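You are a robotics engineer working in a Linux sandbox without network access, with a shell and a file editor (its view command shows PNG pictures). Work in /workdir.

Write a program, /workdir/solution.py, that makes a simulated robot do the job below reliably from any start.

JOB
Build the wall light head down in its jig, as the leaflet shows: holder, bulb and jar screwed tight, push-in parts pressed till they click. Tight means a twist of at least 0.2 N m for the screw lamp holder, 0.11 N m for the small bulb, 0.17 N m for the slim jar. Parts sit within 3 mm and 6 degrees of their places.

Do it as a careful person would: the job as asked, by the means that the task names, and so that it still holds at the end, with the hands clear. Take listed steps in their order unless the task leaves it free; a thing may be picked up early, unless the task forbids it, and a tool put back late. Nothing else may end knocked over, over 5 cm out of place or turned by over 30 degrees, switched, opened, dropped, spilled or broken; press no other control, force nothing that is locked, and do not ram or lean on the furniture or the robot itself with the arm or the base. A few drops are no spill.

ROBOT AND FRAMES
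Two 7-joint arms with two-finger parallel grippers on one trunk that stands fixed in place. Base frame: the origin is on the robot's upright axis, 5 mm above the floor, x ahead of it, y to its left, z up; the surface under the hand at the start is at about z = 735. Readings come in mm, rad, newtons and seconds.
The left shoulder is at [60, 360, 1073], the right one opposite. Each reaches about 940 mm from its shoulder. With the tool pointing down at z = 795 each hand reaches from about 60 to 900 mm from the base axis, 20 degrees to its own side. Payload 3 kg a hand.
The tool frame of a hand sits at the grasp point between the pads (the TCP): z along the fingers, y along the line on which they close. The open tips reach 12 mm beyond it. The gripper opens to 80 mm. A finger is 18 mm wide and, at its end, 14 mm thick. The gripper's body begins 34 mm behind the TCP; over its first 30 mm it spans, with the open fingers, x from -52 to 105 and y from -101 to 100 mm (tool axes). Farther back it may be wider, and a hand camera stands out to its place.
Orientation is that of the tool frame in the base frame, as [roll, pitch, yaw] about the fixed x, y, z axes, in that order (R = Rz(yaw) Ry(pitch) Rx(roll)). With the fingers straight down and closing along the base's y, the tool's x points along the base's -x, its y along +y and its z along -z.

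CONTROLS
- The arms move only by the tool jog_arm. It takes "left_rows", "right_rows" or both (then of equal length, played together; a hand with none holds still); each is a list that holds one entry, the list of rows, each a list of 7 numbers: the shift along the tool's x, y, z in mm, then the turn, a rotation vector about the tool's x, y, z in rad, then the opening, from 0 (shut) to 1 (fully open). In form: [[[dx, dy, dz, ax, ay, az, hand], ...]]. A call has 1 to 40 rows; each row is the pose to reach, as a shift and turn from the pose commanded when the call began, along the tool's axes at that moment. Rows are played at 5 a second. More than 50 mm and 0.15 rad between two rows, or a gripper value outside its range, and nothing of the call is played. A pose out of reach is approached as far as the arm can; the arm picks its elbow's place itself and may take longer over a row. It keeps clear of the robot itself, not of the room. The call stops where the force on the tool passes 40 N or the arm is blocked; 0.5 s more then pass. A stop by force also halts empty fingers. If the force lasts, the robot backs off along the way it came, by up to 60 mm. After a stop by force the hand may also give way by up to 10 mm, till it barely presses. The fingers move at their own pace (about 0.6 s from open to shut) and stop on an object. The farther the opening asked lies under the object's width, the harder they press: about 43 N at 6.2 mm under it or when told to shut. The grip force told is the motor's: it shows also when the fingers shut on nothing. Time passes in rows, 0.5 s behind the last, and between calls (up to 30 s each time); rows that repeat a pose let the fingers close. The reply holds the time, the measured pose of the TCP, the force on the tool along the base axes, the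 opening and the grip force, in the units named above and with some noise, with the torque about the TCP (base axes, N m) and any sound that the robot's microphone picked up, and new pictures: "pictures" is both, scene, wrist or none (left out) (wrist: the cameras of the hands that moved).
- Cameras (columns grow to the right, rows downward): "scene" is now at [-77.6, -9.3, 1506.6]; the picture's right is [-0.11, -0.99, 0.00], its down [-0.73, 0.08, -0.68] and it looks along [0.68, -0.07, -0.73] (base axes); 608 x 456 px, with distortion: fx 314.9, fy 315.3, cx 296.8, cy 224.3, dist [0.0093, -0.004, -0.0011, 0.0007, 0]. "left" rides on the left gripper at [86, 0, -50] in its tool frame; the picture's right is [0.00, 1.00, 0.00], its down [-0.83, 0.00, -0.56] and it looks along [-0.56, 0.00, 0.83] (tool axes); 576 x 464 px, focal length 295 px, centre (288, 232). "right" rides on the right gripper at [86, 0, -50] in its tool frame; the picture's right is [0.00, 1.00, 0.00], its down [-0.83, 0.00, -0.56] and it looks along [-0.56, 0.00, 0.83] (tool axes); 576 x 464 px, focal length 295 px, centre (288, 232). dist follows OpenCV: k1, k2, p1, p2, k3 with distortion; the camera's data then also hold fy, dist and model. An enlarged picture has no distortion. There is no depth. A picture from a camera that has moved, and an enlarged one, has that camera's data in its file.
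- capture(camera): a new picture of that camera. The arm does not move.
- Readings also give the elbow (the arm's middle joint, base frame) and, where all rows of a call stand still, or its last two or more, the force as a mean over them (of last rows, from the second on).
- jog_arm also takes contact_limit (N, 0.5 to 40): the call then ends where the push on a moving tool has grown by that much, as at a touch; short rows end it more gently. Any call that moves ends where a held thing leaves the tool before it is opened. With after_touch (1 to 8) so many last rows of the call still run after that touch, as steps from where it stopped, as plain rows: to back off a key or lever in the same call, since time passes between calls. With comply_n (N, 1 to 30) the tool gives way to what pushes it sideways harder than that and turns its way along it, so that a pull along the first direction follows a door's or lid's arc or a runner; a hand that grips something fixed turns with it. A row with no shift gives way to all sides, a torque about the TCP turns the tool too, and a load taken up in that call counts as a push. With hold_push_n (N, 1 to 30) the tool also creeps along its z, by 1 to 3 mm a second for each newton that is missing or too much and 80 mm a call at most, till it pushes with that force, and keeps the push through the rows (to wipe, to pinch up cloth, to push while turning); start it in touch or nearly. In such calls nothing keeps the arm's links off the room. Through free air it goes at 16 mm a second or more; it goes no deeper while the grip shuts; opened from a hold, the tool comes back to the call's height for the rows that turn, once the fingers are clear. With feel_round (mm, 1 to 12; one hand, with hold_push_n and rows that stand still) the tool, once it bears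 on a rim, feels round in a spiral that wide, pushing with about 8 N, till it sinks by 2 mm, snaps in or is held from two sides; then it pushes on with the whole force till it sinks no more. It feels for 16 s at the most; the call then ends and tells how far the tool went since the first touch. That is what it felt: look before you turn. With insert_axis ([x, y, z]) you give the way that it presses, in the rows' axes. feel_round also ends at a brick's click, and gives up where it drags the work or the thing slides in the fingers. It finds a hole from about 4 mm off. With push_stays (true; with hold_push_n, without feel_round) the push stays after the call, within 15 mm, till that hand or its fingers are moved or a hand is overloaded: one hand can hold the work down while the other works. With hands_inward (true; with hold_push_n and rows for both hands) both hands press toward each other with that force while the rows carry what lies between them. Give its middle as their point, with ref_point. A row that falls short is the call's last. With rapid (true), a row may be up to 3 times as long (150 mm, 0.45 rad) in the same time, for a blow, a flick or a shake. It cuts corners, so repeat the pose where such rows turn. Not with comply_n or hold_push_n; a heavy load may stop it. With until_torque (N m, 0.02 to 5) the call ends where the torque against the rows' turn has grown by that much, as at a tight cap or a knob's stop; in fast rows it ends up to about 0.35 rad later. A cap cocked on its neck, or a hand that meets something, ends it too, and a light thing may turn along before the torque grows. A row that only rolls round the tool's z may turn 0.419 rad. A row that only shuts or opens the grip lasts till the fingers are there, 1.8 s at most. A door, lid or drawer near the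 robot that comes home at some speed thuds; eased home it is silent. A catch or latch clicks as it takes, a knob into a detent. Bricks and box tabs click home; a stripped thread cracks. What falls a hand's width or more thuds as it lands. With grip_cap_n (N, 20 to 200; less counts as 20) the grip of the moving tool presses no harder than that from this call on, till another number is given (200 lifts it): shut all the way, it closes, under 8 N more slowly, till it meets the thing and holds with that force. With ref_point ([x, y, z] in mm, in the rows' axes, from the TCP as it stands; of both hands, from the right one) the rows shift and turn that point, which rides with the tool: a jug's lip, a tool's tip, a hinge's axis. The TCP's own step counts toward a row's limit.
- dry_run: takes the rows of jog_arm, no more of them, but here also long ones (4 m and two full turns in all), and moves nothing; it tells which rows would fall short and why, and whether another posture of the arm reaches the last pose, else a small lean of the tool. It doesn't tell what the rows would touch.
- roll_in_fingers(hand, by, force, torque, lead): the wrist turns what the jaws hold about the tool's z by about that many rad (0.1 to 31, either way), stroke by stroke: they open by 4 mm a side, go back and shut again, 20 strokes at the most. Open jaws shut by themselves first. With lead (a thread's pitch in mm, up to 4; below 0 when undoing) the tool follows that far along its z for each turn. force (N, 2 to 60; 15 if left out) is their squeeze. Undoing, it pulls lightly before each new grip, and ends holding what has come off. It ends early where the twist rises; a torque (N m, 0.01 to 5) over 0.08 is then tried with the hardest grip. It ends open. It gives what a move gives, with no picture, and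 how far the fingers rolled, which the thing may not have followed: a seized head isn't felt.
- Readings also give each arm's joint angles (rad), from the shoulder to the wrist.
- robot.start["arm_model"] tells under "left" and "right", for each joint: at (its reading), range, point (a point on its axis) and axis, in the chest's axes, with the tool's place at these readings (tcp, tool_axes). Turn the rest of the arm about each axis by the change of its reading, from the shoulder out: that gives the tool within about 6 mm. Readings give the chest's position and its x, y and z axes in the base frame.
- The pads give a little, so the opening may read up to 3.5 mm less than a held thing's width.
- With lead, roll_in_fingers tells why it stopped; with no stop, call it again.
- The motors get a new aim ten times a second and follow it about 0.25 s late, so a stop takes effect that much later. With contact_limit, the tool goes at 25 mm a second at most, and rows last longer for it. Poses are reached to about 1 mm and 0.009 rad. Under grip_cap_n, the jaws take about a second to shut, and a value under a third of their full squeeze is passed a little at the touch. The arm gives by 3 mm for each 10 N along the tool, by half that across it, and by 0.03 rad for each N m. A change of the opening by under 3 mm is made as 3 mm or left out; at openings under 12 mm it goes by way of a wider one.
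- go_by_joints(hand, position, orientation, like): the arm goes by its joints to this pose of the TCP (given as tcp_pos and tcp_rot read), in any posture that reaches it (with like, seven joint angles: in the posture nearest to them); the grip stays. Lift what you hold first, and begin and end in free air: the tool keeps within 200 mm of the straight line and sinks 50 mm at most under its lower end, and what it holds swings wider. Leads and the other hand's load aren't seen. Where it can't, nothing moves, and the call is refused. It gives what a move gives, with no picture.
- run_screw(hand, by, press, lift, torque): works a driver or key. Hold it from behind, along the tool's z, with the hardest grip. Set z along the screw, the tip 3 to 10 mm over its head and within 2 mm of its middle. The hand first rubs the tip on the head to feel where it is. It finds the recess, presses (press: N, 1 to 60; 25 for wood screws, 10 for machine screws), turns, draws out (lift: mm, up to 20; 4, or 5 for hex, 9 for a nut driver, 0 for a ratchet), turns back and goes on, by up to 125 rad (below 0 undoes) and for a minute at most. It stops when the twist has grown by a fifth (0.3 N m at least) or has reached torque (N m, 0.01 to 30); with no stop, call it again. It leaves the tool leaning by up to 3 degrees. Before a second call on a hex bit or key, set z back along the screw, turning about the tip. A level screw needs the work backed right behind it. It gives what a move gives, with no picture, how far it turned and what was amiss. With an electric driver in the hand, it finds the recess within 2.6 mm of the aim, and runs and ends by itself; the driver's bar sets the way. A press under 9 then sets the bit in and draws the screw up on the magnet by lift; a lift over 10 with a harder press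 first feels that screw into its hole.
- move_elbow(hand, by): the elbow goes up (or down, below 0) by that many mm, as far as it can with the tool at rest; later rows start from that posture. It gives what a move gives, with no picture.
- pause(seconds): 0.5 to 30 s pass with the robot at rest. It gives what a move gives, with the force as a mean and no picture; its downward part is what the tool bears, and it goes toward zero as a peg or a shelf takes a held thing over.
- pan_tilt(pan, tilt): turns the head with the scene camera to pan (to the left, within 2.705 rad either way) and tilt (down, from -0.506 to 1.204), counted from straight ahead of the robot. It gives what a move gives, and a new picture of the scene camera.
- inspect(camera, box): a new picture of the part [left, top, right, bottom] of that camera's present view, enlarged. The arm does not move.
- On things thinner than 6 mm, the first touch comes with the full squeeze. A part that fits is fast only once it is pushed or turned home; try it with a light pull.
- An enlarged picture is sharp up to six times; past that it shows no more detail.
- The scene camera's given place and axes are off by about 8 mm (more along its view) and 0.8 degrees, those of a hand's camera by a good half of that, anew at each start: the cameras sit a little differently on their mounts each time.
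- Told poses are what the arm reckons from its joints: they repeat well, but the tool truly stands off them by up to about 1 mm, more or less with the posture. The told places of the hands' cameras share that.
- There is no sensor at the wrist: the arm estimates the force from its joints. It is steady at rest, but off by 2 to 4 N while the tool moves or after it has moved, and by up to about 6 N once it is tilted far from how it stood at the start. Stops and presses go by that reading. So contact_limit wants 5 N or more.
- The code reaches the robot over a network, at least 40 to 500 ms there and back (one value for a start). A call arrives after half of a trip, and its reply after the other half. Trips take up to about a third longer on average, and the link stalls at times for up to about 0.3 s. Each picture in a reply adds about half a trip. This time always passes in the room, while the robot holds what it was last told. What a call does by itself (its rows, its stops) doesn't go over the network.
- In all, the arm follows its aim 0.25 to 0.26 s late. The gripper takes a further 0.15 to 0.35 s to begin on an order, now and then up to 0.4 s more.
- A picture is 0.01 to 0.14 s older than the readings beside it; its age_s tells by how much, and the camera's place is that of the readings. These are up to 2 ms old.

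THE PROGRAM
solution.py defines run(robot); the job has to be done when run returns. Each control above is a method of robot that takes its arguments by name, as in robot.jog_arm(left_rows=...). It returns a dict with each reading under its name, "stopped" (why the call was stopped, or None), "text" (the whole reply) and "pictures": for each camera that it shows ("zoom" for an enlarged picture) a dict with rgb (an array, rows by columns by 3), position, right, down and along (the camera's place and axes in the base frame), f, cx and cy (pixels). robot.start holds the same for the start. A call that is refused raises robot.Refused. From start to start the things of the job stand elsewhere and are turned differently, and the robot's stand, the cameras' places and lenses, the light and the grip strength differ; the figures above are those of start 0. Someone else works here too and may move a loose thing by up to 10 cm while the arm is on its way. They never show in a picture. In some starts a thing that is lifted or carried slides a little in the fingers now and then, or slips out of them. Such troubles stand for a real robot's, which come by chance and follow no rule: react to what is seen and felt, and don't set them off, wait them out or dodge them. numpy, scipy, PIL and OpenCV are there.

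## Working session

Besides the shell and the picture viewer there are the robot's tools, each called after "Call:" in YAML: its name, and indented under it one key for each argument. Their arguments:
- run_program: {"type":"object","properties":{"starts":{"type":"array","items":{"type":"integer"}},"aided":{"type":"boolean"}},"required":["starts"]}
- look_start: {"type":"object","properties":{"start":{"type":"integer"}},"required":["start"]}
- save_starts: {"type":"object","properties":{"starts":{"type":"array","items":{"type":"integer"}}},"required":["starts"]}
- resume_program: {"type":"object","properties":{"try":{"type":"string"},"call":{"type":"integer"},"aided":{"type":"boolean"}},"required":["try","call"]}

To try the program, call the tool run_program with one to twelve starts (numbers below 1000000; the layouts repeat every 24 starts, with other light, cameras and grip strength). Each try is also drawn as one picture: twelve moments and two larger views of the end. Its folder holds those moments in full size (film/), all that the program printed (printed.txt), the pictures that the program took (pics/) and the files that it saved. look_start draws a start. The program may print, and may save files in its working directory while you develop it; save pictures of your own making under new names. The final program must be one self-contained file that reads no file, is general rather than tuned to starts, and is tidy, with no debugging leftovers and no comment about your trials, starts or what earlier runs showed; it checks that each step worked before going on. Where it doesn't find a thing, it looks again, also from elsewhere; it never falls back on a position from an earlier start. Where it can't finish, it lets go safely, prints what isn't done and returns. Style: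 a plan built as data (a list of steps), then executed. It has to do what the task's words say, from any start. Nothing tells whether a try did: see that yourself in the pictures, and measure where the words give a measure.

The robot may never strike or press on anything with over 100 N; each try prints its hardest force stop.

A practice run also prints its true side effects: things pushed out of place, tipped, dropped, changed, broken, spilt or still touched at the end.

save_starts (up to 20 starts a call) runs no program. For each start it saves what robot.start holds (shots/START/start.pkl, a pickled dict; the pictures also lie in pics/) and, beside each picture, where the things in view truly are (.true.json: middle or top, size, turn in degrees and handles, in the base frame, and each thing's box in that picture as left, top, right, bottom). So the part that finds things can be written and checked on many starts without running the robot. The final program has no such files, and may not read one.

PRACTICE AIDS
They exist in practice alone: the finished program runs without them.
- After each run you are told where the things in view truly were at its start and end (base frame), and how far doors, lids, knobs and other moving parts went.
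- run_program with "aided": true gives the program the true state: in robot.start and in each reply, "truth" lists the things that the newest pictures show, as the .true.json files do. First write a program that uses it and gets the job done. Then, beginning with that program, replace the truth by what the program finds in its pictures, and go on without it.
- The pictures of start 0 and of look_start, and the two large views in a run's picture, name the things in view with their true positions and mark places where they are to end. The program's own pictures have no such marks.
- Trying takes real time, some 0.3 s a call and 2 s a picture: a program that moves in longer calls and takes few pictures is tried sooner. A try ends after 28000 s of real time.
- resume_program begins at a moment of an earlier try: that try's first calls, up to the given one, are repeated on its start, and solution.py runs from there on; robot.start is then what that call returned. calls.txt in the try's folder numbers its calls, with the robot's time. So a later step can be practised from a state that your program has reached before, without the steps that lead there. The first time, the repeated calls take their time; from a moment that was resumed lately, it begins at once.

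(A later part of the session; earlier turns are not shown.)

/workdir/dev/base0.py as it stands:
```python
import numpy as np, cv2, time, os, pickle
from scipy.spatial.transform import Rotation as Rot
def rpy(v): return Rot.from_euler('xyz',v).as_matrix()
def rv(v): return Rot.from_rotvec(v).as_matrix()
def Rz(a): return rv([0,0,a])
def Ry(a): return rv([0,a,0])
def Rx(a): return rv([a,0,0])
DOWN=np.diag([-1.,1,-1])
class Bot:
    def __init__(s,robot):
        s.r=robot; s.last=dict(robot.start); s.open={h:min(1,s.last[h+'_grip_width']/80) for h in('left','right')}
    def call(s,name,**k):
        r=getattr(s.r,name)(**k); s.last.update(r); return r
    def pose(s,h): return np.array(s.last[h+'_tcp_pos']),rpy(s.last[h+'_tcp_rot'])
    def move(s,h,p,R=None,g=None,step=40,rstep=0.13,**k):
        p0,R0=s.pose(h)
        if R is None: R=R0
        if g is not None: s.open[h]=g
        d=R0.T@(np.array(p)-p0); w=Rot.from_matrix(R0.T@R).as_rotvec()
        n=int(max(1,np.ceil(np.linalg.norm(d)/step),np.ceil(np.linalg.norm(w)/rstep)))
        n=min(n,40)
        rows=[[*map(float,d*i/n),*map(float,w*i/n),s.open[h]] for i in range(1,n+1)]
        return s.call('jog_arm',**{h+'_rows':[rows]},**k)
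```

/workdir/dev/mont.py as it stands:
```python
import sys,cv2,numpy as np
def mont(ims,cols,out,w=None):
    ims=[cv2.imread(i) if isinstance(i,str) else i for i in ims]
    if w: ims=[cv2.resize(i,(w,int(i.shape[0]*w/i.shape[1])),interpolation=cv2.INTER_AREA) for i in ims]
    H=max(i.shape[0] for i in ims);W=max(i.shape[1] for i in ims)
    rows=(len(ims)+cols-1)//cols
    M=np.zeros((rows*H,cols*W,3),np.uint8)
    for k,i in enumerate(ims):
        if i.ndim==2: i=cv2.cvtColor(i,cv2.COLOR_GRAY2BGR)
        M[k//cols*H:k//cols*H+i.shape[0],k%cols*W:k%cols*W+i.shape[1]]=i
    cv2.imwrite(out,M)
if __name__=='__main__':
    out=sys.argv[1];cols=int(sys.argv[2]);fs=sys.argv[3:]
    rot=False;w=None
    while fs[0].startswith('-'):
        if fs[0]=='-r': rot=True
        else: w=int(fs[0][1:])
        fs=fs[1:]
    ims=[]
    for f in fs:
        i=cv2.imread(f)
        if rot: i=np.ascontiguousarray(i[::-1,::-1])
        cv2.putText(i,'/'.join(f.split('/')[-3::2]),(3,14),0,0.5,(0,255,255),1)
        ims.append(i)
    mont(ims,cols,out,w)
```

View /workdir/v/all_right.png

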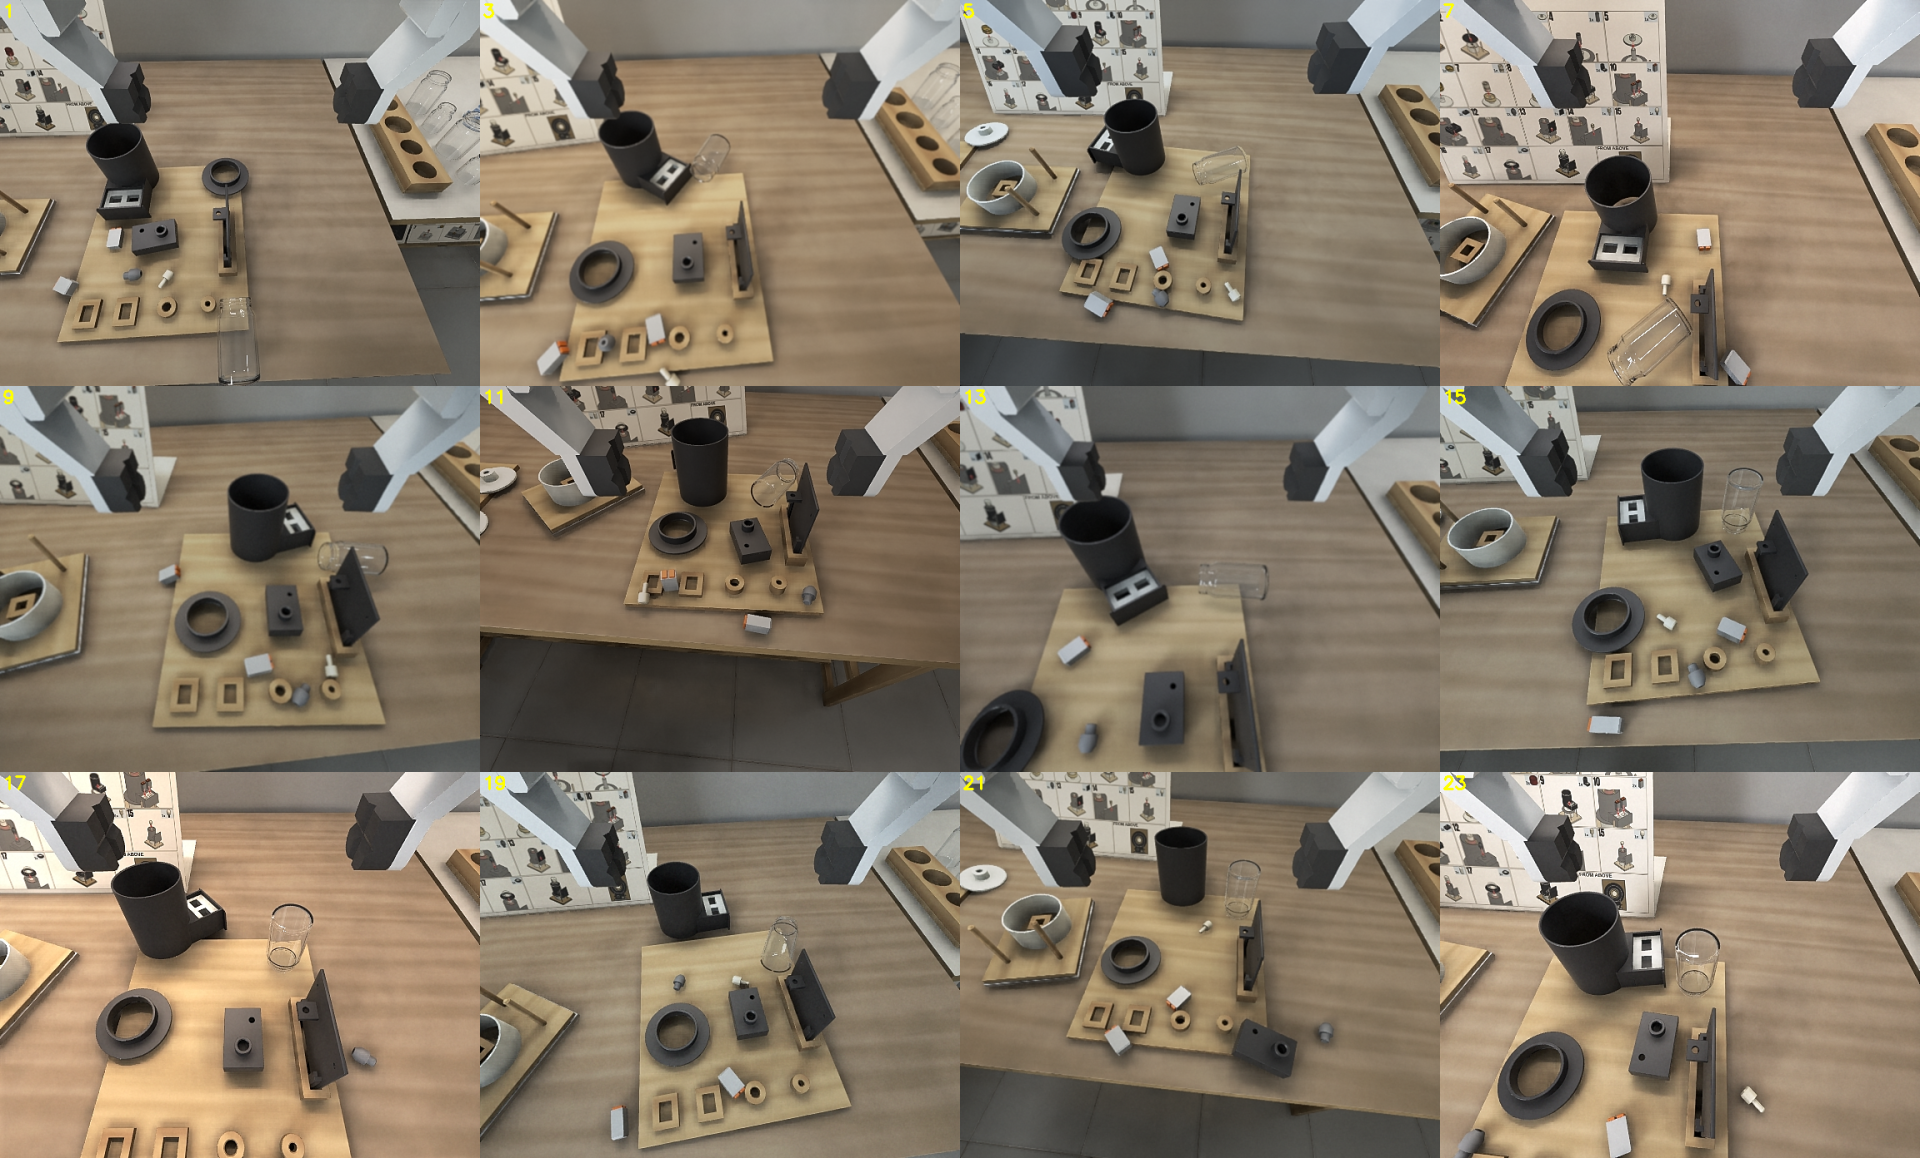

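View /workdir/v/all_left.png

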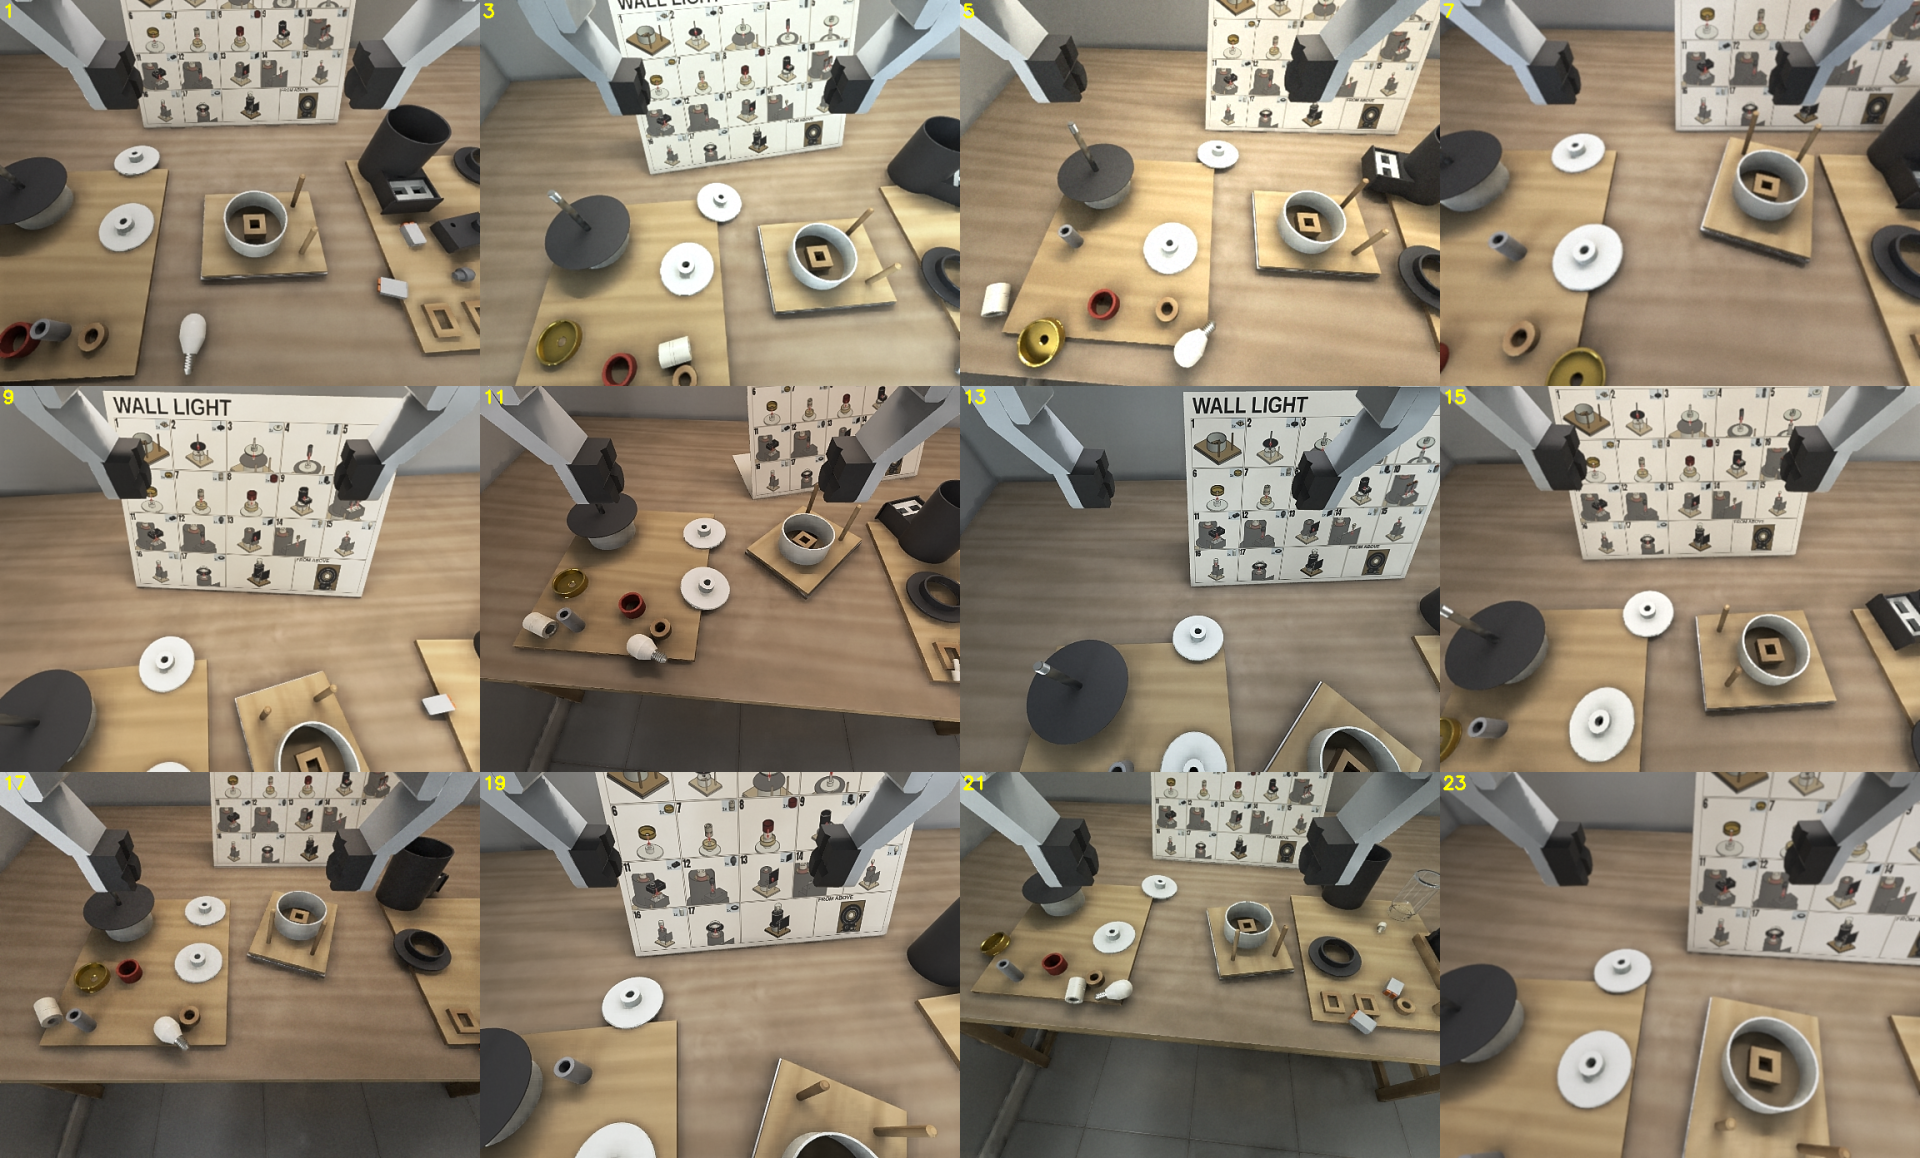

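```bash
cd /workdir; cat dev/base0.py > solution.py; cat >> solution.py <<'E'
def run(robot):
    b=Bot(robot); T0=time.time(); print('begin',T0)
    def tm(n): print(n,round(time.time()-T0,1),b.last['t'])
    def err(h,p,R):
        p1,R1=b.pose(h); print(h,np.round(p1-p,2),np.round(Rot.from_matrix(R1@R.T).as_rotvec(),4),b.last[h+'_ft_force'],b.last[h+'_ft_torque'],b.last['stopped'])
    for p,R in (([600,200,950],DOWN),([500,100,1000],Rz(-1)@DOWN),([700,300,1000],Rz(0.5)@DOWN)):
        for k in range(4):
            b.move('left',p,R); err('left',p,R)
        tm('moves')
    b.call('pause',seconds=20); tm('pause')
    b.call('capture',camera='left'); tm('cap')
    b.call('capture',camera='scene'); tm('cap')
    r=b.call('inspect',camera='right',box=[250,50,500,250]); tm('ins'); print([t['name'] for t in r.get('truth',[])])
    # right hand is the model, left camera looks level at it
    b.move('right',[560,-200,1050],DOWN)
    RL=Rz(-np.pi/2)@Ry(-np.radians(56))@DOWN
    r=b.call('go_by_joints',hand='left',position=[560,80,1130],orientation=list(Rot.from_matrix(RL).as_euler('xyz'))); print(r['text']); tm('gbj')
    for a in (0,np.pi/2,np.pi,-np.pi/2):
        if a<0: b.move('right',[560,-200,1050],Rz(0.5)@DOWN)
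        b.move('right',[560,-200,1050],Rz(a)@DOWN); b.move('right',[560,-200,1050],Rz(a)@DOWN);err('right',[560,-200,1050],Rz(a)@DOWN)
        b.call('inspect',camera='left',box=[144,116,432,348])
        b.call('inspect',camera='left',box=[228,160,348,256])
    r=b.move('right',[560,-200,1050],g=0); print(r['text'])
    r=b.move('right',[560,-200,1050],g=0); 
    b.call('inspect',camera='left',box=[228,160,348,256])
    r=b.call('dry_run',right_rows=[[[0,0,0,0,0,1,1],[600,0,0,0,0,1,1],[600,900,0,0,0,1,1]]]); print(r); tm('end')
E
```

```text
(no output)
```

Call:
run_program:
  starts: [0,1,2,3]
  aided: true

```text
start 0: the program ran to its end; ended at 68 s after 39 calls; force stops 0; side effects: none; picture: runs/007_start0/film.png
truly, at the start (base frame, mm): lamp jig middle [643.0, 19.0, 784.0], turned 43.0 degrees; cone hood middle [739.0, 346.0, 819.0], turned -89.0 degrees; centring disc middle [839.0, 170.0, 751.0], turned -51.0 degrees; centring disc middle [648.0, 199.0, 754.0], turned -89.0 degrees; spacer tube middle [580.0, 285.0, 766.0], turned -149.0 degrees; drilled lid middle [611.0, 372.0, 752.0], turned -89.0 degrees; sealing sleeve middle [536.0, 353.0, 755.0], turned -69.0 degrees; bracket pipe middle [831.0, -289.0, 799.0], turned 39.0 degrees; wall plate middle [653.0, -406.0, 794.0], turned -89.0 degrees; screw lamp holder middle [533.0, 405.0, 758.0], turned -160.0 degrees; small bulb middle [510.0, 221.0, 759.0], turned 107.0 degrees; slim jar middle [845.0, -430.0, 766.0], turned 56.0 degrees; trim collar middle [644.0, -230.0, 757.0], turned -89.0 degrees; lever connector middle [547.0, -210.0, 761.0], turned -89.0 degrees; lever connector middle [522.0, -429.0, 751.0], turned 153.0 degrees; bracket cover middle [656.0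, -336.0, 764.0], turned -89.0 degrees
truly, at the end (base frame, mm): lamp jig middle [643.0, 19.0, 784.0], turned 43.0 degrees; cone hood middle [739.0, 346.0, 819.0], turned -89.0 degrees; centring disc middle [839.0, 170.0, 751.0], turned -51.0 degrees; centring disc middle [648.0, 199.0, 754.0], turned -89.0 degrees; spacer tube middle [580.0, 285.0, 766.0], turned -149.0 degrees; drilled lid middle [611.0, 372.0, 752.0], turned -89.0 degrees; sealing sleeve middle [536.0, 353.0, 755.0], turned -69.0 degrees; bracket pipe middle [831.0, -289.0, 799.0], turned 39.0 degrees; wall plate middle [653.0, -406.0, 794.0], turned -89.0 degrees; screw lamp holder middle [533.0, 405.0, 758.0], turned -160.0 degrees; small bulb middle [510.0, 221.0, 759.0], turned 107.0 degrees; slim jar middle [845.0, -430.0, 766.0], turned 56.0 degrees; trim collar middle [644.0, -230.0, 757.0], turned -89.0 degrees; lever connector middle [547.0, -210.0, 761.0], turned -89.0 degrees; lever connector middle [522.0, -429.0, 751.0], turned 153.0 degrees; bracket cover middle [656.0, -336.0, 764.0], turned -89.0 degrees
hand would fall short': 'row 2, 3 (row 2: joint 2, 7 at its end (1 is at the shoulder); short by 571.0 mm and 0.0 rad; no clear posture reaches the last pose from here)', 'truth': [{'name': 'lamp jig', 'centre': [643.0, 19.0, 784.0], 'size': [180.0, 140.0, 98.0], 'yaw': 43.0, 'tilt': 0, 'foot_top_z': [735.0, 833.0]}, {'name': 'cone hood', 'centre': [739.0, 346.0, 819.0], 'size': [124.0, 124.0, 150.0], 'yaw': -89.0, 'tilt': 0, 'foot_top_z': [744.0, 894.0]}, {'name': 'centring disc', 'centre': [839.0, 170.0, 751.0], 'size': [84.0, 84.0, 20.0], 'yaw': -51.0, 'tilt': 8, 'foot_top_z': [732.0, 769.0]}, {'name': 'centring disc', 'centre': [648.0, 199.0, 754.0], 'size': [84.0, 84.0,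 20.0], 'yaw': -89.0, 'tilt': 0, 'foot_top_z': [744.0, 764.0]}, {'name': 'spacer tube', 'centre': [580.0, 285.0, 766.0], 'size': [20.0, 20.0, 44.0], 'yaw': -149.0, 'tilt': 0, 'foot_top_z': [744.0, 788.0]}, {'name': 'drilled lid', 'centre': [611.0, 372.0, 752.0], 'size': [52.0, 52.0, 15.0], 'yaw': -89.0, 'tilt': 0, 'foot_top_z': [744.0, 759.0]}, {'name': 'sealing sleeve', 'centre': [536.0, 353.0, 755.0], 'size': [36.0, 36.0, 22.0], 'yaw': -69.0, 'tilt': 0, 'foot_top_z': [744.0, 766.0]}, {'name': 'bracket pipe', 'centre': [831.0, -289.0, 799.0], 'size': [137.0, 90.0, 110.0], 'yaw': 39.0, 'tilt': 7, 'foot_top_z': [735.0, 863.0]}, {'name': 'wall plate', 'centre': [653.0, -406.0, 794.0], 'size': [24.0, 100.0, 100.0], 'yaw': -89.0, 'tilt': 0, 'foot_top_z': [744.0, 844.0]}, {'name': 'screw lamp holder', 'centre': [533.0, 405.0, 758.0], 'size': [27.0, 27.0, 37.0], 'yaw': -160.0, 'tilt': 90, 'foot_top_z': [742.0, 773.0]}, {'name': 'small bulb', 'centre': [510.0, 221.0, 759.0], 'size': [31.0, 31.0, 62.0], 'yaw': 107.0, 'tilt': 90, 'foot_top_z': [741.0, 778.0]}, {'name': 'slim jar', 'centre': [845.0, -430.0, 766.0], 'size': [52.0, 52.0, 95.0], 'yaw': 56.0, 'tilt': 78, 'foot_top_z': [726.0, 807.0]}, {'name': 'trim collar', 'centre': [644.0, -230.0, 757.0], 'size': [94.0, 94.0, 25.0], 'yaw': -89.0, 'tilt': 0, 'foot_top_z': [744.0, 769.0]}, {'name': 'lever connector', 'centre': [547.0, -210.0, 761.0], 'size': [14.0, 20.0, 34.0], 'yaw': -89.0, 'tilt': 0, 'foot_top_z': [744.0, 778.0]}, {'name': 'lever connector', 'centre': [522.0, -429.0, 751.0], 'size': [14.0, 20.0, 34.0], 'yaw': 153.0, 'tilt': 90, 'foot_top_z': [744.0, 758.0]}, {'name': 'bracket cover', 'centre': [656.0, -336.0, 764.0], 'size': [44.0, 70.0, 40.0], 'yaw': -89.0, 'tilt': 0, 'foot_top_z': [744.0, 784.0]}], 'pictures': {}}
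end 38.7 67.5

start 1: the program ran to its end; ended at 69 s after 39 calls; force stops 0; side effects: none; picture: runs/007_start1/film.png
truly, at the start (base frame, mm): lamp jig middle [569.0, -39.0, 796.0], turned -88.0 degrees; cone hood middle [618.0, 320.0, 831.0], turned -88.0 degrees; centring disc middle [721.0, 188.0, 763.0], turned -133.0 degrees; centring disc middle [577.0, 170.0, 766.0], turned 68.0 degrees; spacer tube middle [432.0, 214.0, 778.0], turned 78.0 degrees; drilled lid middle [454.0, 381.0, 764.0], turned 72.0 degrees; sealing sleeve middle [423.0, 256.0, 767.0], turned -88.0 degrees; bracket pipe middle [669.0, -274.0, 811.0], turned -176.0 degrees; wall plate middle [557.0, -454.0, 806.0], turned -87.0 degrees; screw lamp holder middle [367.0, 331.0, 766.0], turned -116.0 degrees; small bulb middle [420.0, 51.0, 763.0], turned 88.0 degrees; slim jar middle [413.0, -480.0, 780.0], turned 125.0 degrees; trim collar middle [695.0, -453.0, 769.0], turned -179.0 degrees; lever connector middle [560.0, -271.0, 763.0], turned -11.0 degrees; lever connector middle [483.0, -214.0, 760.0], turned 93.0 degrees; bracket cover middle [559.0, -342.0, 776.0], turned 13.0 degrees
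truly, at the end (base frame, mm): lamp jig middle [569.0, -39.0, 796.0], turned -88.0 degrees; cone hood middle [618.0, 320.0, 831.0], turned -88.0 degrees; centring disc middle [721.0, 188.0, 763.0], turned -133.0 degrees; centring disc middle [577.0, 170.0, 766.0], turned 68.0 degrees; spacer tube middle [432.0, 214.0, 778.0], turned 78.0 degrees; drilled lid middle [454.0, 381.0, 764.0], turned 72.0 degrees; sealing sleeve middle [423.0, 256.0, 767.0], turned -88.0 degrees; bracket pipe middle [669.0, -274.0, 811.0], turned -176.0 degrees; wall plate middle [557.0, -454.0, 806.0], turned -87.0 degrees; screw lamp holder middle [367.0, 331.0, 766.0], turned -116.0 degrees; small bulb middle [420.0, 51.0, 763.0], turned 88.0 degrees; slim jar middle [413.0, -480.0, 780.0], turned 125.0 degrees; trim collar middle [695.0, -453.0, 769.0], turned -179.0 degrees; lever connector middle [560.0, -271.0, 763.0], turned -11.0 degrees; lever connector middle [483.0, -214.0, 760.0], turned 93.0 degrees; bracket cover middle [559.0, -342.0, 776.0], turned 13.0 degrees
nd would fall short': 'row 2, 3 (row 2: joint 2, 7 at its end (1 is at the shoulder); short by 572.0 mm and 0.0 rad; no clear posture reaches the last pose from here)', 'truth': [{'name': 'lamp jig', 'centre': [569.0, -39.0, 796.0], 'size': [180.0, 140.0, 98.0], 'yaw': -88.0, 'tilt': 0, 'foot_top_z': [747.0, 845.0]}, {'name': 'cone hood', 'centre': [618.0, 320.0, 831.0], 'size': [124.0, 124.0, 150.0], 'yaw': -88.0, 'tilt': 0, 'foot_top_z': [756.0, 906.0]}, {'name': 'centring disc', 'centre': [721.0, 188.0, 763.0], 'size': [84.0, 84.0, 20.0], 'yaw': -133.0, 'tilt': 8, 'foot_top_z': [745.0, 781.0]}, {'name': 'centring disc', 'centre': [577.0, 170.0, 766.0], 'size': [84.0, 84.0, 20.0], 'yaw': 68.0, 'tilt': 0, 'foot_top_z':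 [756.0, 776.0]}, {'name': 'spacer tube', 'centre': [432.0, 214.0, 778.0], 'size': [20.0, 20.0, 44.0], 'yaw': 78.0, 'tilt': 0, 'foot_top_z': [756.0, 800.0]}, {'name': 'drilled lid', 'centre': [454.0, 381.0, 764.0], 'size': [52.0, 52.0, 15.0], 'yaw': 72.0, 'tilt': 0, 'foot_top_z': [756.0, 771.0]}, {'name': 'sealing sleeve', 'centre': [423.0, 256.0, 767.0], 'size': [36.0, 36.0, 22.0], 'yaw': -88.0, 'tilt': 0, 'foot_top_z': [756.0, 778.0]}, {'name': 'bracket pipe', 'centre': [669.0, -274.0, 811.0], 'size': [137.0, 90.0, 110.0], 'yaw': -176.0, 'tilt': 0, 'foot_top_z': [756.0, 866.0]}, {'name': 'wall plate', 'centre': [557.0, -454.0, 806.0], 'size': [24.0, 100.0, 100.0], 'yaw': -87.0, 'tilt': 0, 'foot_top_z': [756.0, 856.0]}, {'name': 'screw lamp holder', 'centre': [367.0, 331.0, 766.0], 'size': [27.0, 27.0, 37.0], 'yaw': -116.0, 'tilt': 108, 'foot_top_z': [742.0, 789.0]}, {'name': 'small bulb', 'centre': [420.0, 51.0, 763.0], 'size': [31.0, 31.0, 62.0], 'yaw': 88.0, 'tilt': 90, 'foot_top_z': [742.0, 784.0]}, {'name': 'slim jar', 'centre': [413.0, -480.0, 780.0], 'size': [52.0, 52.0, 95.0], 'yaw': 125.0, 'tilt': 99, 'foot_top_z': [741.0, 819.0]}, {'name': 'trim collar', 'centre': [695.0, -453.0, 769.0], 'size': [94.0, 94.0, 25.0], 'yaw': -179.0, 'tilt': 0, 'foot_top_z': [756.0, 781.0]}, {'name': 'lever connector', 'centre': [560.0, -271.0, 763.0], 'size': [14.0, 20.0, 34.0], 'yaw': -11.0, 'tilt': 90, 'foot_top_z': [756.0, 770.0]}, {'name': 'lever connector', 'centre': [483.0, -214.0, 760.0], 'size': [14.0, 20.0, 34.0], 'yaw': 93.0, 'tilt': 109, 'foot_top_z': [746.0, 773.0]}, {'name': 'bracket cover', 'centre': [559.0, -342.0, 776.0], 'size': [44.0, 70.0, 40.0], 'yaw': 13.0, 'tilt': 0, 'foot_top_z': [756.0, 796.0]}], 'pictures': {}}
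end 39.2 68.2

start 2: the program ran to its end; ended at 71 s after 39 calls; force stops 0; side effects: none; picture: runs/007_start2/film.png
truly, at the start (base frame, mm): lamp jig middle [557.0, -106.0, 791.0], turned -70.0 degrees; cone hood middle [671.0, 263.0, 826.0], turned -89.0 degrees; centring disc middle [739.0, 95.0, 761.0], turned 52.0 degrees; centring disc middle [580.0, 116.0, 761.0], turned -89.0 degrees; spacer tube middle [556.0, 188.0, 773.0], turned 76.0 degrees; drilled lid middle [483.0, 293.0, 759.0], turned -119.0 degrees; sealing sleeve middle [488.0, 200.0, 762.0], turned -22.0 degrees; bracket pipe middle [663.0, -326.0, 806.0], turned -121.0 degrees; wall plate middle [516.0, -485.0, 801.0], turned -93.0 degrees; screw lamp holder middle [439.0, 129.0, 764.0], turned 26.0 degrees; small bulb middle [507.0, -3.0, 758.0], turned 111.0 degrees; slim jar middle [681.0, -482.0, 777.0], turned -63.0 degrees; trim collar middle [520.0, -309.0, 764.0], turned -93.0 degrees; lever connector middle [431.0, -494.0, 758.0], turned -7.0 degrees; lever connector middle [438.0, -424.0, 758.0], turned -24.0 degrees; bracket cover middle [530.0, -405.0, 771.0], turned 96.0 degrees
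truly, at the end (base frame, mm): lamp jig middle [557.0, -106.0, 791.0], turned -70.0 degrees; cone hood middle [671.0, 263.0, 826.0], turned -89.0 degrees; centring disc middle [739.0, 95.0, 761.0], turned 52.0 degrees; centring disc middle [580.0, 116.0, 761.0], turned -89.0 degrees; spacer tube middle [556.0, 188.0, 773.0], turned 76.0 degrees; drilled lid middle [483.0, 293.0, 759.0], turned -119.0 degrees; sealing sleeve middle [488.0, 200.0, 762.0], turned -22.0 degrees; bracket pipe middle [663.0, -326.0, 806.0], turned -121.0 degrees; wall plate middle [516.0, -485.0, 801.0], turned -93.0 degrees; screw lamp holder middle [439.0, 129.0, 764.0], turned 26.0 degrees; small bulb middle [507.0, -3.0, 758.0], turned 111.0 degrees; slim jar middle [681.0, -482.0, 777.0], turned -63.0 degrees; trim collar middle [520.0, -309.0, 764.0], turned -93.0 degrees; lever connector middle [431.0, -494.0, 758.0], turned -7.0 degrees; lever connector middle [438.0, -424.0, 758.0], turned -24.0 degrees; bracket cover middle [530.0, -405.0, 771.0], turned 96.0 degrees
 hand would fall short': 'row 2, 3 (row 2: joint 2, 7 at its end (1 is at the shoulder); short by 571.0 mm and 0.0 rad; no clear posture reaches the last pose from here)', 'truth': [{'name': 'lamp jig', 'centre': [557.0, -106.0, 791.0], 'size': [180.0, 140.0, 98.0], 'yaw': -70.0, 'tilt': 0, 'foot_top_z': [742.0, 840.0]}, {'name': 'cone hood', 'centre': [671.0, 263.0, 826.0], 'size': [124.0, 124.0, 150.0], 'yaw': -89.0, 'tilt': 0, 'foot_top_z': [751.0, 901.0]}, {'name': 'centring disc', 'centre': [739.0, 95.0, 761.0], 'size': [84.0, 84.0, 20.0], 'yaw': 52.0, 'tilt': 0, 'foot_top_z': [751.0, 771.0]}, {'name': 'centring disc', 'centre': [580.0, 116.0, 761.0], 'size': [84.0, 84.0, 20.0], 'yaw': -89.0, 'tilt': 0, 'foot_top_z':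 [751.0, 771.0]}, {'name': 'spacer tube', 'centre': [556.0, 188.0, 773.0], 'size': [20.0, 20.0, 44.0], 'yaw': 76.0, 'tilt': 0, 'foot_top_z': [751.0, 795.0]}, {'name': 'drilled lid', 'centre': [483.0, 293.0, 759.0], 'size': [52.0, 52.0, 15.0], 'yaw': -119.0, 'tilt': 0, 'foot_top_z': [751.0, 766.0]}, {'name': 'sealing sleeve', 'centre': [488.0, 200.0, 762.0], 'size': [36.0, 36.0, 22.0], 'yaw': -22.0, 'tilt': 0, 'foot_top_z': [751.0, 773.0]}, {'name': 'bracket pipe', 'centre': [663.0, -326.0, 806.0], 'size': [137.0, 90.0, 110.0], 'yaw': -121.0, 'tilt': 0, 'foot_top_z': [751.0, 861.0]}, {'name': 'wall plate', 'centre': [516.0, -485.0, 801.0], 'size': [24.0, 100.0, 100.0], 'yaw': -93.0, 'tilt': 0, 'foot_top_z': [751.0, 851.0]}, {'name': 'screw lamp holder', 'centre': [439.0, 129.0, 764.0], 'size': [27.0, 27.0, 37.0], 'yaw': 26.0, 'tilt': 90, 'foot_top_z': [749.0, 780.0]}, {'name': 'small bulb', 'centre': [507.0, -3.0, 758.0], 'size': [31.0, 31.0, 62.0], 'yaw': 111.0, 'tilt': 90, 'foot_top_z': [738.0, 778.0]}, {'name': 'slim jar', 'centre': [681.0, -482.0, 777.0], 'size': [52.0, 52.0, 95.0], 'yaw': -63.0, 'tilt': 90, 'foot_top_z': [751.0, 803.0]}, {'name': 'trim collar', 'centre': [520.0, -309.0, 764.0], 'size': [94.0, 94.0, 25.0], 'yaw': -93.0, 'tilt': 0, 'foot_top_z': [751.0, 776.0]}, {'name': 'lever connector', 'centre': [431.0, -494.0, 758.0], 'size': [14.0, 20.0, 34.0], 'yaw': -7.0, 'tilt': 90, 'foot_top_z': [751.0, 765.0]}, {'name': 'lever connector', 'centre': [438.0, -424.0, 758.0], 'size': [14.0, 20.0, 34.0], 'yaw': -24.0, 'tilt': 90, 'foot_top_z': [751.0, 765.0]}, {'name': 'bracket cover', 'centre': [530.0, -405.0, 771.0], 'size': [44.0, 70.0, 40.0], 'yaw': 96.0, 'tilt': 0, 'foot_top_z': [751.0, 791.0]}], 'pictures': {}}
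end 41.4 70.1

start 3: the program ran to its end; ended at 62 s after 39 calls; force stops 0; side effects: none; picture: runs/007_start3/film.png
truly, at the start (base frame, mm): lamp jig middle [576.0, -8.0, 794.0], turned -85.0 degrees; cone hood middle [609.0, 352.0, 829.0], turned -85.0 degrees; centring disc middle [689.0, 153.0, 763.0], turned 83.0 degrees; centring disc middle [565.0, 204.0, 764.0], turned -155.0 degrees; spacer tube middle [386.0, 253.0, 776.0], turned -20.0 degrees; drilled lid middle [465.0, 367.0, 762.0], turned -95.0 degrees; sealing sleeve middle [434.0, 277.0, 765.0], turned -81.0 degrees; bracket pipe middle [737.0, -248.0, 809.0], turned -121.0 degrees; wall plate middle [567.0, -404.0, 804.0], turned -85.0 degrees; screw lamp holder middle [453.0, 210.0, 768.0], turned -61.0 degrees; small bulb middle [376.0, 129.0, 759.0], turned -147.0 degrees; slim jar middle [763.0, -362.0, 776.0], turned 72.0 degrees; trim collar middle [549.0, -203.0, 767.0], turned -100.0 degrees; lever connector middle [470.0, -296.0, 761.0], turned -5.0 degrees; lever connector middle [439.0, -168.0, 757.0], turned 95.0 degrees; bracket cover middle [566.0, -333.0, 774.0], turned -85.0 degrees
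truly, at the end (base frame, mm): lamp jig middle [576.0, -8.0, 794.0], turned -85.0 degrees; cone hood middle [609.0, 352.0, 829.0], turned -85.0 degrees; centring disc middle [689.0, 153.0, 763.0], turned 83.0 degrees; centring disc middle [565.0, 204.0, 764.0], turned -155.0 degrees; spacer tube middle [386.0, 253.0, 776.0], turned -20.0 degrees; drilled lid middle [465.0, 367.0, 762.0], turned -95.0 degrees; sealing sleeve middle [434.0, 277.0, 765.0], turned -81.0 degrees; bracket pipe middle [737.0, -248.0, 809.0], turned -121.0 degrees; wall plate middle [567.0, -404.0, 804.0], turned -85.0 degrees; screw lamp holder middle [453.0, 210.0, 768.0], turned -61.0 degrees; small bulb middle [376.0, 129.0, 759.0], turned -147.0 degrees; slim jar middle [763.0, -362.0, 776.0], turned 72.0 degrees; trim collar middle [549.0, -203.0, 767.0], turned -100.0 degrees; lever connector middle [470.0, -296.0, 761.0], turned -5.0 degrees; lever connector middle [439.0, -168.0, 757.0], turned 95.0 degrees; bracket cover middle [566.0, -333.0, 774.0], turned -85.0 degrees
d would fall short': 'row 2, 3 (row 2: joint 2, 7 at its end (1 is at the shoulder); short by 572.0 mm and 0.0 rad; no clear posture reaches the last pose from here)', 'truth': [{'name': 'lamp jig', 'centre': [576.0, -8.0, 794.0], 'size': [180.0, 140.0, 98.0], 'yaw': -85.0, 'tilt': 0, 'foot_top_z': [745.0, 843.0]}, {'name': 'cone hood', 'centre': [609.0, 352.0, 829.0], 'size': [124.0, 124.0, 150.0], 'yaw': -85.0, 'tilt': 0, 'foot_top_z': [754.0, 904.0]}, {'name': 'centring disc', 'centre': [689.0, 153.0, 763.0], 'size': [84.0, 84.0, 20.0], 'yaw': 83.0, 'tilt': 11, 'foot_top_z': [743.0, 782.0]}, {'name': 'centring disc', 'centre': [565.0, 204.0, 764.0], 'size': [84.0, 84.0, 20.0], 'yaw': -155.0, 'tilt': 0, 'foot_top_z':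 [754.0, 774.0]}, {'name': 'spacer tube', 'centre': [386.0, 253.0, 776.0], 'size': [20.0, 20.0, 44.0], 'yaw': -20.0, 'tilt': 0, 'foot_top_z': [754.0, 798.0]}, {'name': 'drilled lid', 'centre': [465.0, 367.0, 762.0], 'size': [52.0, 52.0, 15.0], 'yaw': -95.0, 'tilt': 0, 'foot_top_z': [754.0, 769.0]}, {'name': 'sealing sleeve', 'centre': [434.0, 277.0, 765.0], 'size': [36.0, 36.0, 22.0], 'yaw': -81.0, 'tilt': 0, 'foot_top_z': [754.0, 776.0]}, {'name': 'bracket pipe', 'centre': [737.0, -248.0, 809.0], 'size': [137.0, 90.0, 110.0], 'yaw': -121.0, 'tilt': 0, 'foot_top_z': [754.0, 864.0]}, {'name': 'wall plate', 'centre': [567.0, -404.0, 804.0], 'size': [24.0, 100.0, 100.0], 'yaw': -85.0, 'tilt': 0, 'foot_top_z': [754.0, 854.0]}, {'name': 'screw lamp holder', 'centre': [453.0, 210.0, 768.0], 'size': [27.0, 27.0, 37.0], 'yaw': -61.0, 'tilt': 90, 'foot_top_z': [754.0, 781.0]}, {'name': 'small bulb', 'centre': [376.0, 129.0, 759.0], 'size': [31.0, 31.0, 62.0], 'yaw': -147.0, 'tilt': 76, 'foot_top_z': [733.0, 784.0]}, {'name': 'slim jar', 'centre': [763.0, -362.0, 776.0], 'size': [52.0, 52.0, 95.0], 'yaw': 72.0, 'tilt': 97, 'foot_top_z': [738.0, 814.0]}, {'name': 'trim collar', 'centre': [549.0, -203.0, 767.0], 'size': [94.0, 94.0, 25.0], 'yaw': -100.0, 'tilt': 0, 'foot_top_z': [754.0, 779.0]}, {'name': 'lever connector', 'centre': [470.0, -296.0, 761.0], 'size': [14.0, 20.0, 34.0], 'yaw': -5.0, 'tilt': 90, 'foot_top_z': [754.0, 768.0]}, {'name': 'lever connector', 'centre': [439.0, -168.0, 757.0], 'size': [14.0, 20.0, 34.0], 'yaw': 95.0, 'tilt': 76, 'foot_top_z': [745.0, 770.0]}, {'name': 'bracket cover', 'centre': [566.0, -333.0, 774.0], 'size': [44.0, 70.0, 40.0], 'yaw': -85.0, 'tilt': 0, 'foot_top_z': [754.0, 794.0]}], 'pictures': {}}
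end 37.5 61.8
```

```bash
cd /workdir; ls runs; grep -h -E "^begin|^end" runs/*/printed.txt; cat runs/007_start0/printed.txt | cut -c1-1200
```

```text
002_start1
004_start0
005_start0
006_start0
007_start0
007_start1
007_start2
007_start3
begin 1799017877.267245
end 38.7 67.5
begin 1799017877.5311413
end 39.2 68.2
begin 1799017876.968135
end 41.4 70.1
begin 1799017876.5697584
end 37.5 61.8
begin 1799017877.267245
left [-0.1 -0.1  0.4] [-0.0016  0.002   0.0036] [-0.4, 0.4, 1.0] [-0.09, -0.1, 0.07] None
left [-0.1 -0.2  0.2] [ 0.0004 -0.     -0.0056] [-0.4, 0.4, 0.7] [-0.11, -0.13, 0.05] None
left [ 0.1 -0.3 -1. ] [-0.0004 -0.      0.0036] [-0.4, 0.5, 0.6] [-0.11, -0.14, 0.09] None
left [-0.1  0.4  0.2] [-0.0006  0.     -0.0056] [-0.4, 0.4, 0.5] [-0.11, -0.13, 0.07] None
moves 2.2 4.0
left [ 0.   0.4 -0.1] [ 0.0003 -0.0041 -0.0016] [0.8, 0.3, -0.2] [-0.1, 0.03, -0.05] None
left [ 0.2  0.  -0.1] [-0.0008 -0.0024  0.0024] [0.6, 0.6, 0.1] [-0.13, 0.08, -0.08] None
left [ 0.  -0.9  0. ] [-0.0005  0.0063  0.0024] [0.7, 0.6, 0.4] [-0.12, 0.07, -0.13] None
left [ 0.2  0.5 -0.1] [-0.0008 -0.0024  0.0014] [0.7, 0.5, 0.5] [-0.2, 0.05, -0.04] None
moves 4.8 9.0
left [ 0.4 -0.7  1.1] [-0.0015  0.0015 -0.0004] [0.0, 0.2, 1.3] [0.01, -0.11, -0.05] None
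left [ 0.1 -0.5 -0.5] [ 0.0004  0.0002 -0.0044] [-0.1, 0.1, 1.1] [-0.07, -0.12, -0.07] None
left [-0.4 -0.1  0.5] [0.0063 0.0001 0.0026] [0.1, -0.2, 1.6] [-0.03, -0.12, 0.04] None
left [ 0.4  0.3 -0.8] [-0.0028  0.0019  0.0026] [0.0, -0.3, 1.6] [-0.01, -0.07, 0.07] None
moves 7.8 14.8
pause 16.5 35.5
cap 17.2 35.5
cap 17.8 35.5
ins 18.3 35.5
['lamp jig', 'cone hood', 'centring disc', 'centring disc', 'spacer tube', 'drilled lid', 'sealing sleeve', 'bracket pipe', 'wall plate', 'screw lamp holder', 'small bulb', 'slim jar', 'trim collar', 'lever connector', 'lever connector', 'bracket cover']
t: 42.8
left_tcp_pos: [559.8, 80.1, 1130.2]
left_tcp_rot: [3.138, 0.976, 1.565]
left_ft_force: [2.5, 2.7, -0.9]
left_ft_torque: [-0.08, 0.39, -0.07]
left_grip_width: 80.0
left_finger_force: 0.0
left_joint angles: [0.227, -0.065, 0.063, 2.166, 1.145, 1.065, -1.904]
left_elbow: [119.0, 340.9, 1394.0]
right_tcp_pos: [560.0, -200.1, 1049.6]
right_tcp_rot: [-3.142, 0.0, 3.141]
right_ft_force: [-0.4, 1.1, 0.3]
right_ft_torque: [-0.19, 0.01, -0.01]
right_grip_width: 80.0
right_finger_force: 0.1
right_joint angles: [0.044, -0.045, 0.264, 2.18, 0.014, 1.007, 0.3]
right_elbow: [124.1, -336.2, 1391.9]
chest position: [0.2, 0.1, 1072.9]
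chest axes: [[1.0, 0.0, -0.0001], [0.0, 1.0, 0.0], [0.0001, 0.0, 1.0]]
head pan, tilt: [-0.106, 0.82]
gbj 22.0 42.8
right [-0.1  0.1  0.9] [ 0.0004 -0.     -0.0006] [-1.0, 1.0, 0.0] [-0.19, -0.08, -0.05] None
right [-0.4  0.6 -1. ] [-0.002  -0.0056 -0.0002] [-0.7, 0.9, -0.1] [-0.08, -0.16, -0.05] None
right [0.1 0.5 0.2] [-0.0036  0.002   0.    ] [0.1, 0.9, 0.1] [-0.1, -0.06, -0.01] None
right [ 0.2  0.2 -0.1] [-0.      0.0036  0.0002] [-0.7, 0.4, 0.8] [-0.09, -0.16, 0.05] None
t: 66.6
left_tcp_pos: [559.9, 80.3, 1130.0]
left_tcp_rot: [3.142, 0.975, 1.567]
left_ft_force: [2.7, 2.5, -1.0]
left_ft_torque: [-0.08, 0.42, 0.02]
left_grip_width: 80.0
left_finger_force: 0.0
left_joint angles: [0.227, -0.063, 0.063, 2.166, 1.145, 1.066, -1.902]
left_elbow: [119.0, 340.9, 1394.0]
right_tcp_pos: [559.0, -200.7, 1050.0]
right_tcp_rot: [-3.138, 0.0, 1.578]
right_ft_force: [-0.7, 1.1, -0.2]
right_ft_torque: [-0.17, -0.13, 0.04]
right_grip_width: 0.0
right_finger_force: 33.3
right_joint angles: [0.045, -0.047, 0.26, 2.18, 0.016, 1.011, 1.862]
right_elbow: [123.0, -336.0, 1392.2]
right joints allow a turn about the tool's z of: [0.175, -5.411]
chest position: [0.1, 0.1, 1072.9]
chest axes: [[1.0, 0.0, 0.0], [0.0, 1.0, 0.0], [0.0, 0.0, 1.0]]
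head pan, tilt: [-0.106, 0.82]
{'stopped': None, 'text': 'right hand would fall short: row 2, 3 (row 2: joint 2, 7 at its end (1 is at the shoulder); short by 571.0 mm and 0.0 rad; no clear posture reaches the last pose from here)', 'right hand would fall short': 'row 2, 3 (row 2: joint 2, 7 at its end (1 is at the shoulder); short by 571.0 mm and 0.0 rad; no clear posture reaches the last pose from here)', 'truth': [{'name': 'lamp jig', 'centre': [643.0, 19.0, 784.0], 'size': [180.0, 140.0, 98.0], 'yaw': 43.0, 'tilt': 0, 'foot_top_z': [735.0, 833.0]}, {'name': 'cone hood', 'centre': [739.0, 346.0, 819.0], 'size': [124.0, 124.0, 150.0], 'yaw': -89.0, 'tilt': 0, 'foot_top_z': [744.0, 894.0]}, {'name': 'centring disc', 'centre': [839.0, 170.0, 751.0], 'size': [84.0, 84.0, 20.0], 'yaw': -51.0, 'tilt': 8, 'foot_top_z': [732.0, 769.0]}, {'name': 'centring disc', 'centre': [648.0, 199.0, 754.0], 'size': [84.0, 84.0, 20.0], 'yaw': -89.0, 'tilt': 0, 'foot_top_z': [744.0, 764.0]}, {'name': 'spacer tube', 'centre': [580.0, 285.0, 766.0], 'size': [20.0, 20.0, 44.0], 'yaw': -149.0, 'tilt': 0, 'foot_top_z': [744.0, 788.0]}, {'name': 'drilled lid', 'centre': [611.0, 372.0, 752.0], 'size': [52.0, 52.0, 15.0], 'yaw': -89.0, 'ti
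end 38.7 67.5
```

```bash
cd /workdir; P=runs/007_start0/pics; python3 dev/mont.py v/g.png 3 -r $(ls $P/*zoom.png | tail -9)
```

```text
(no output)
```

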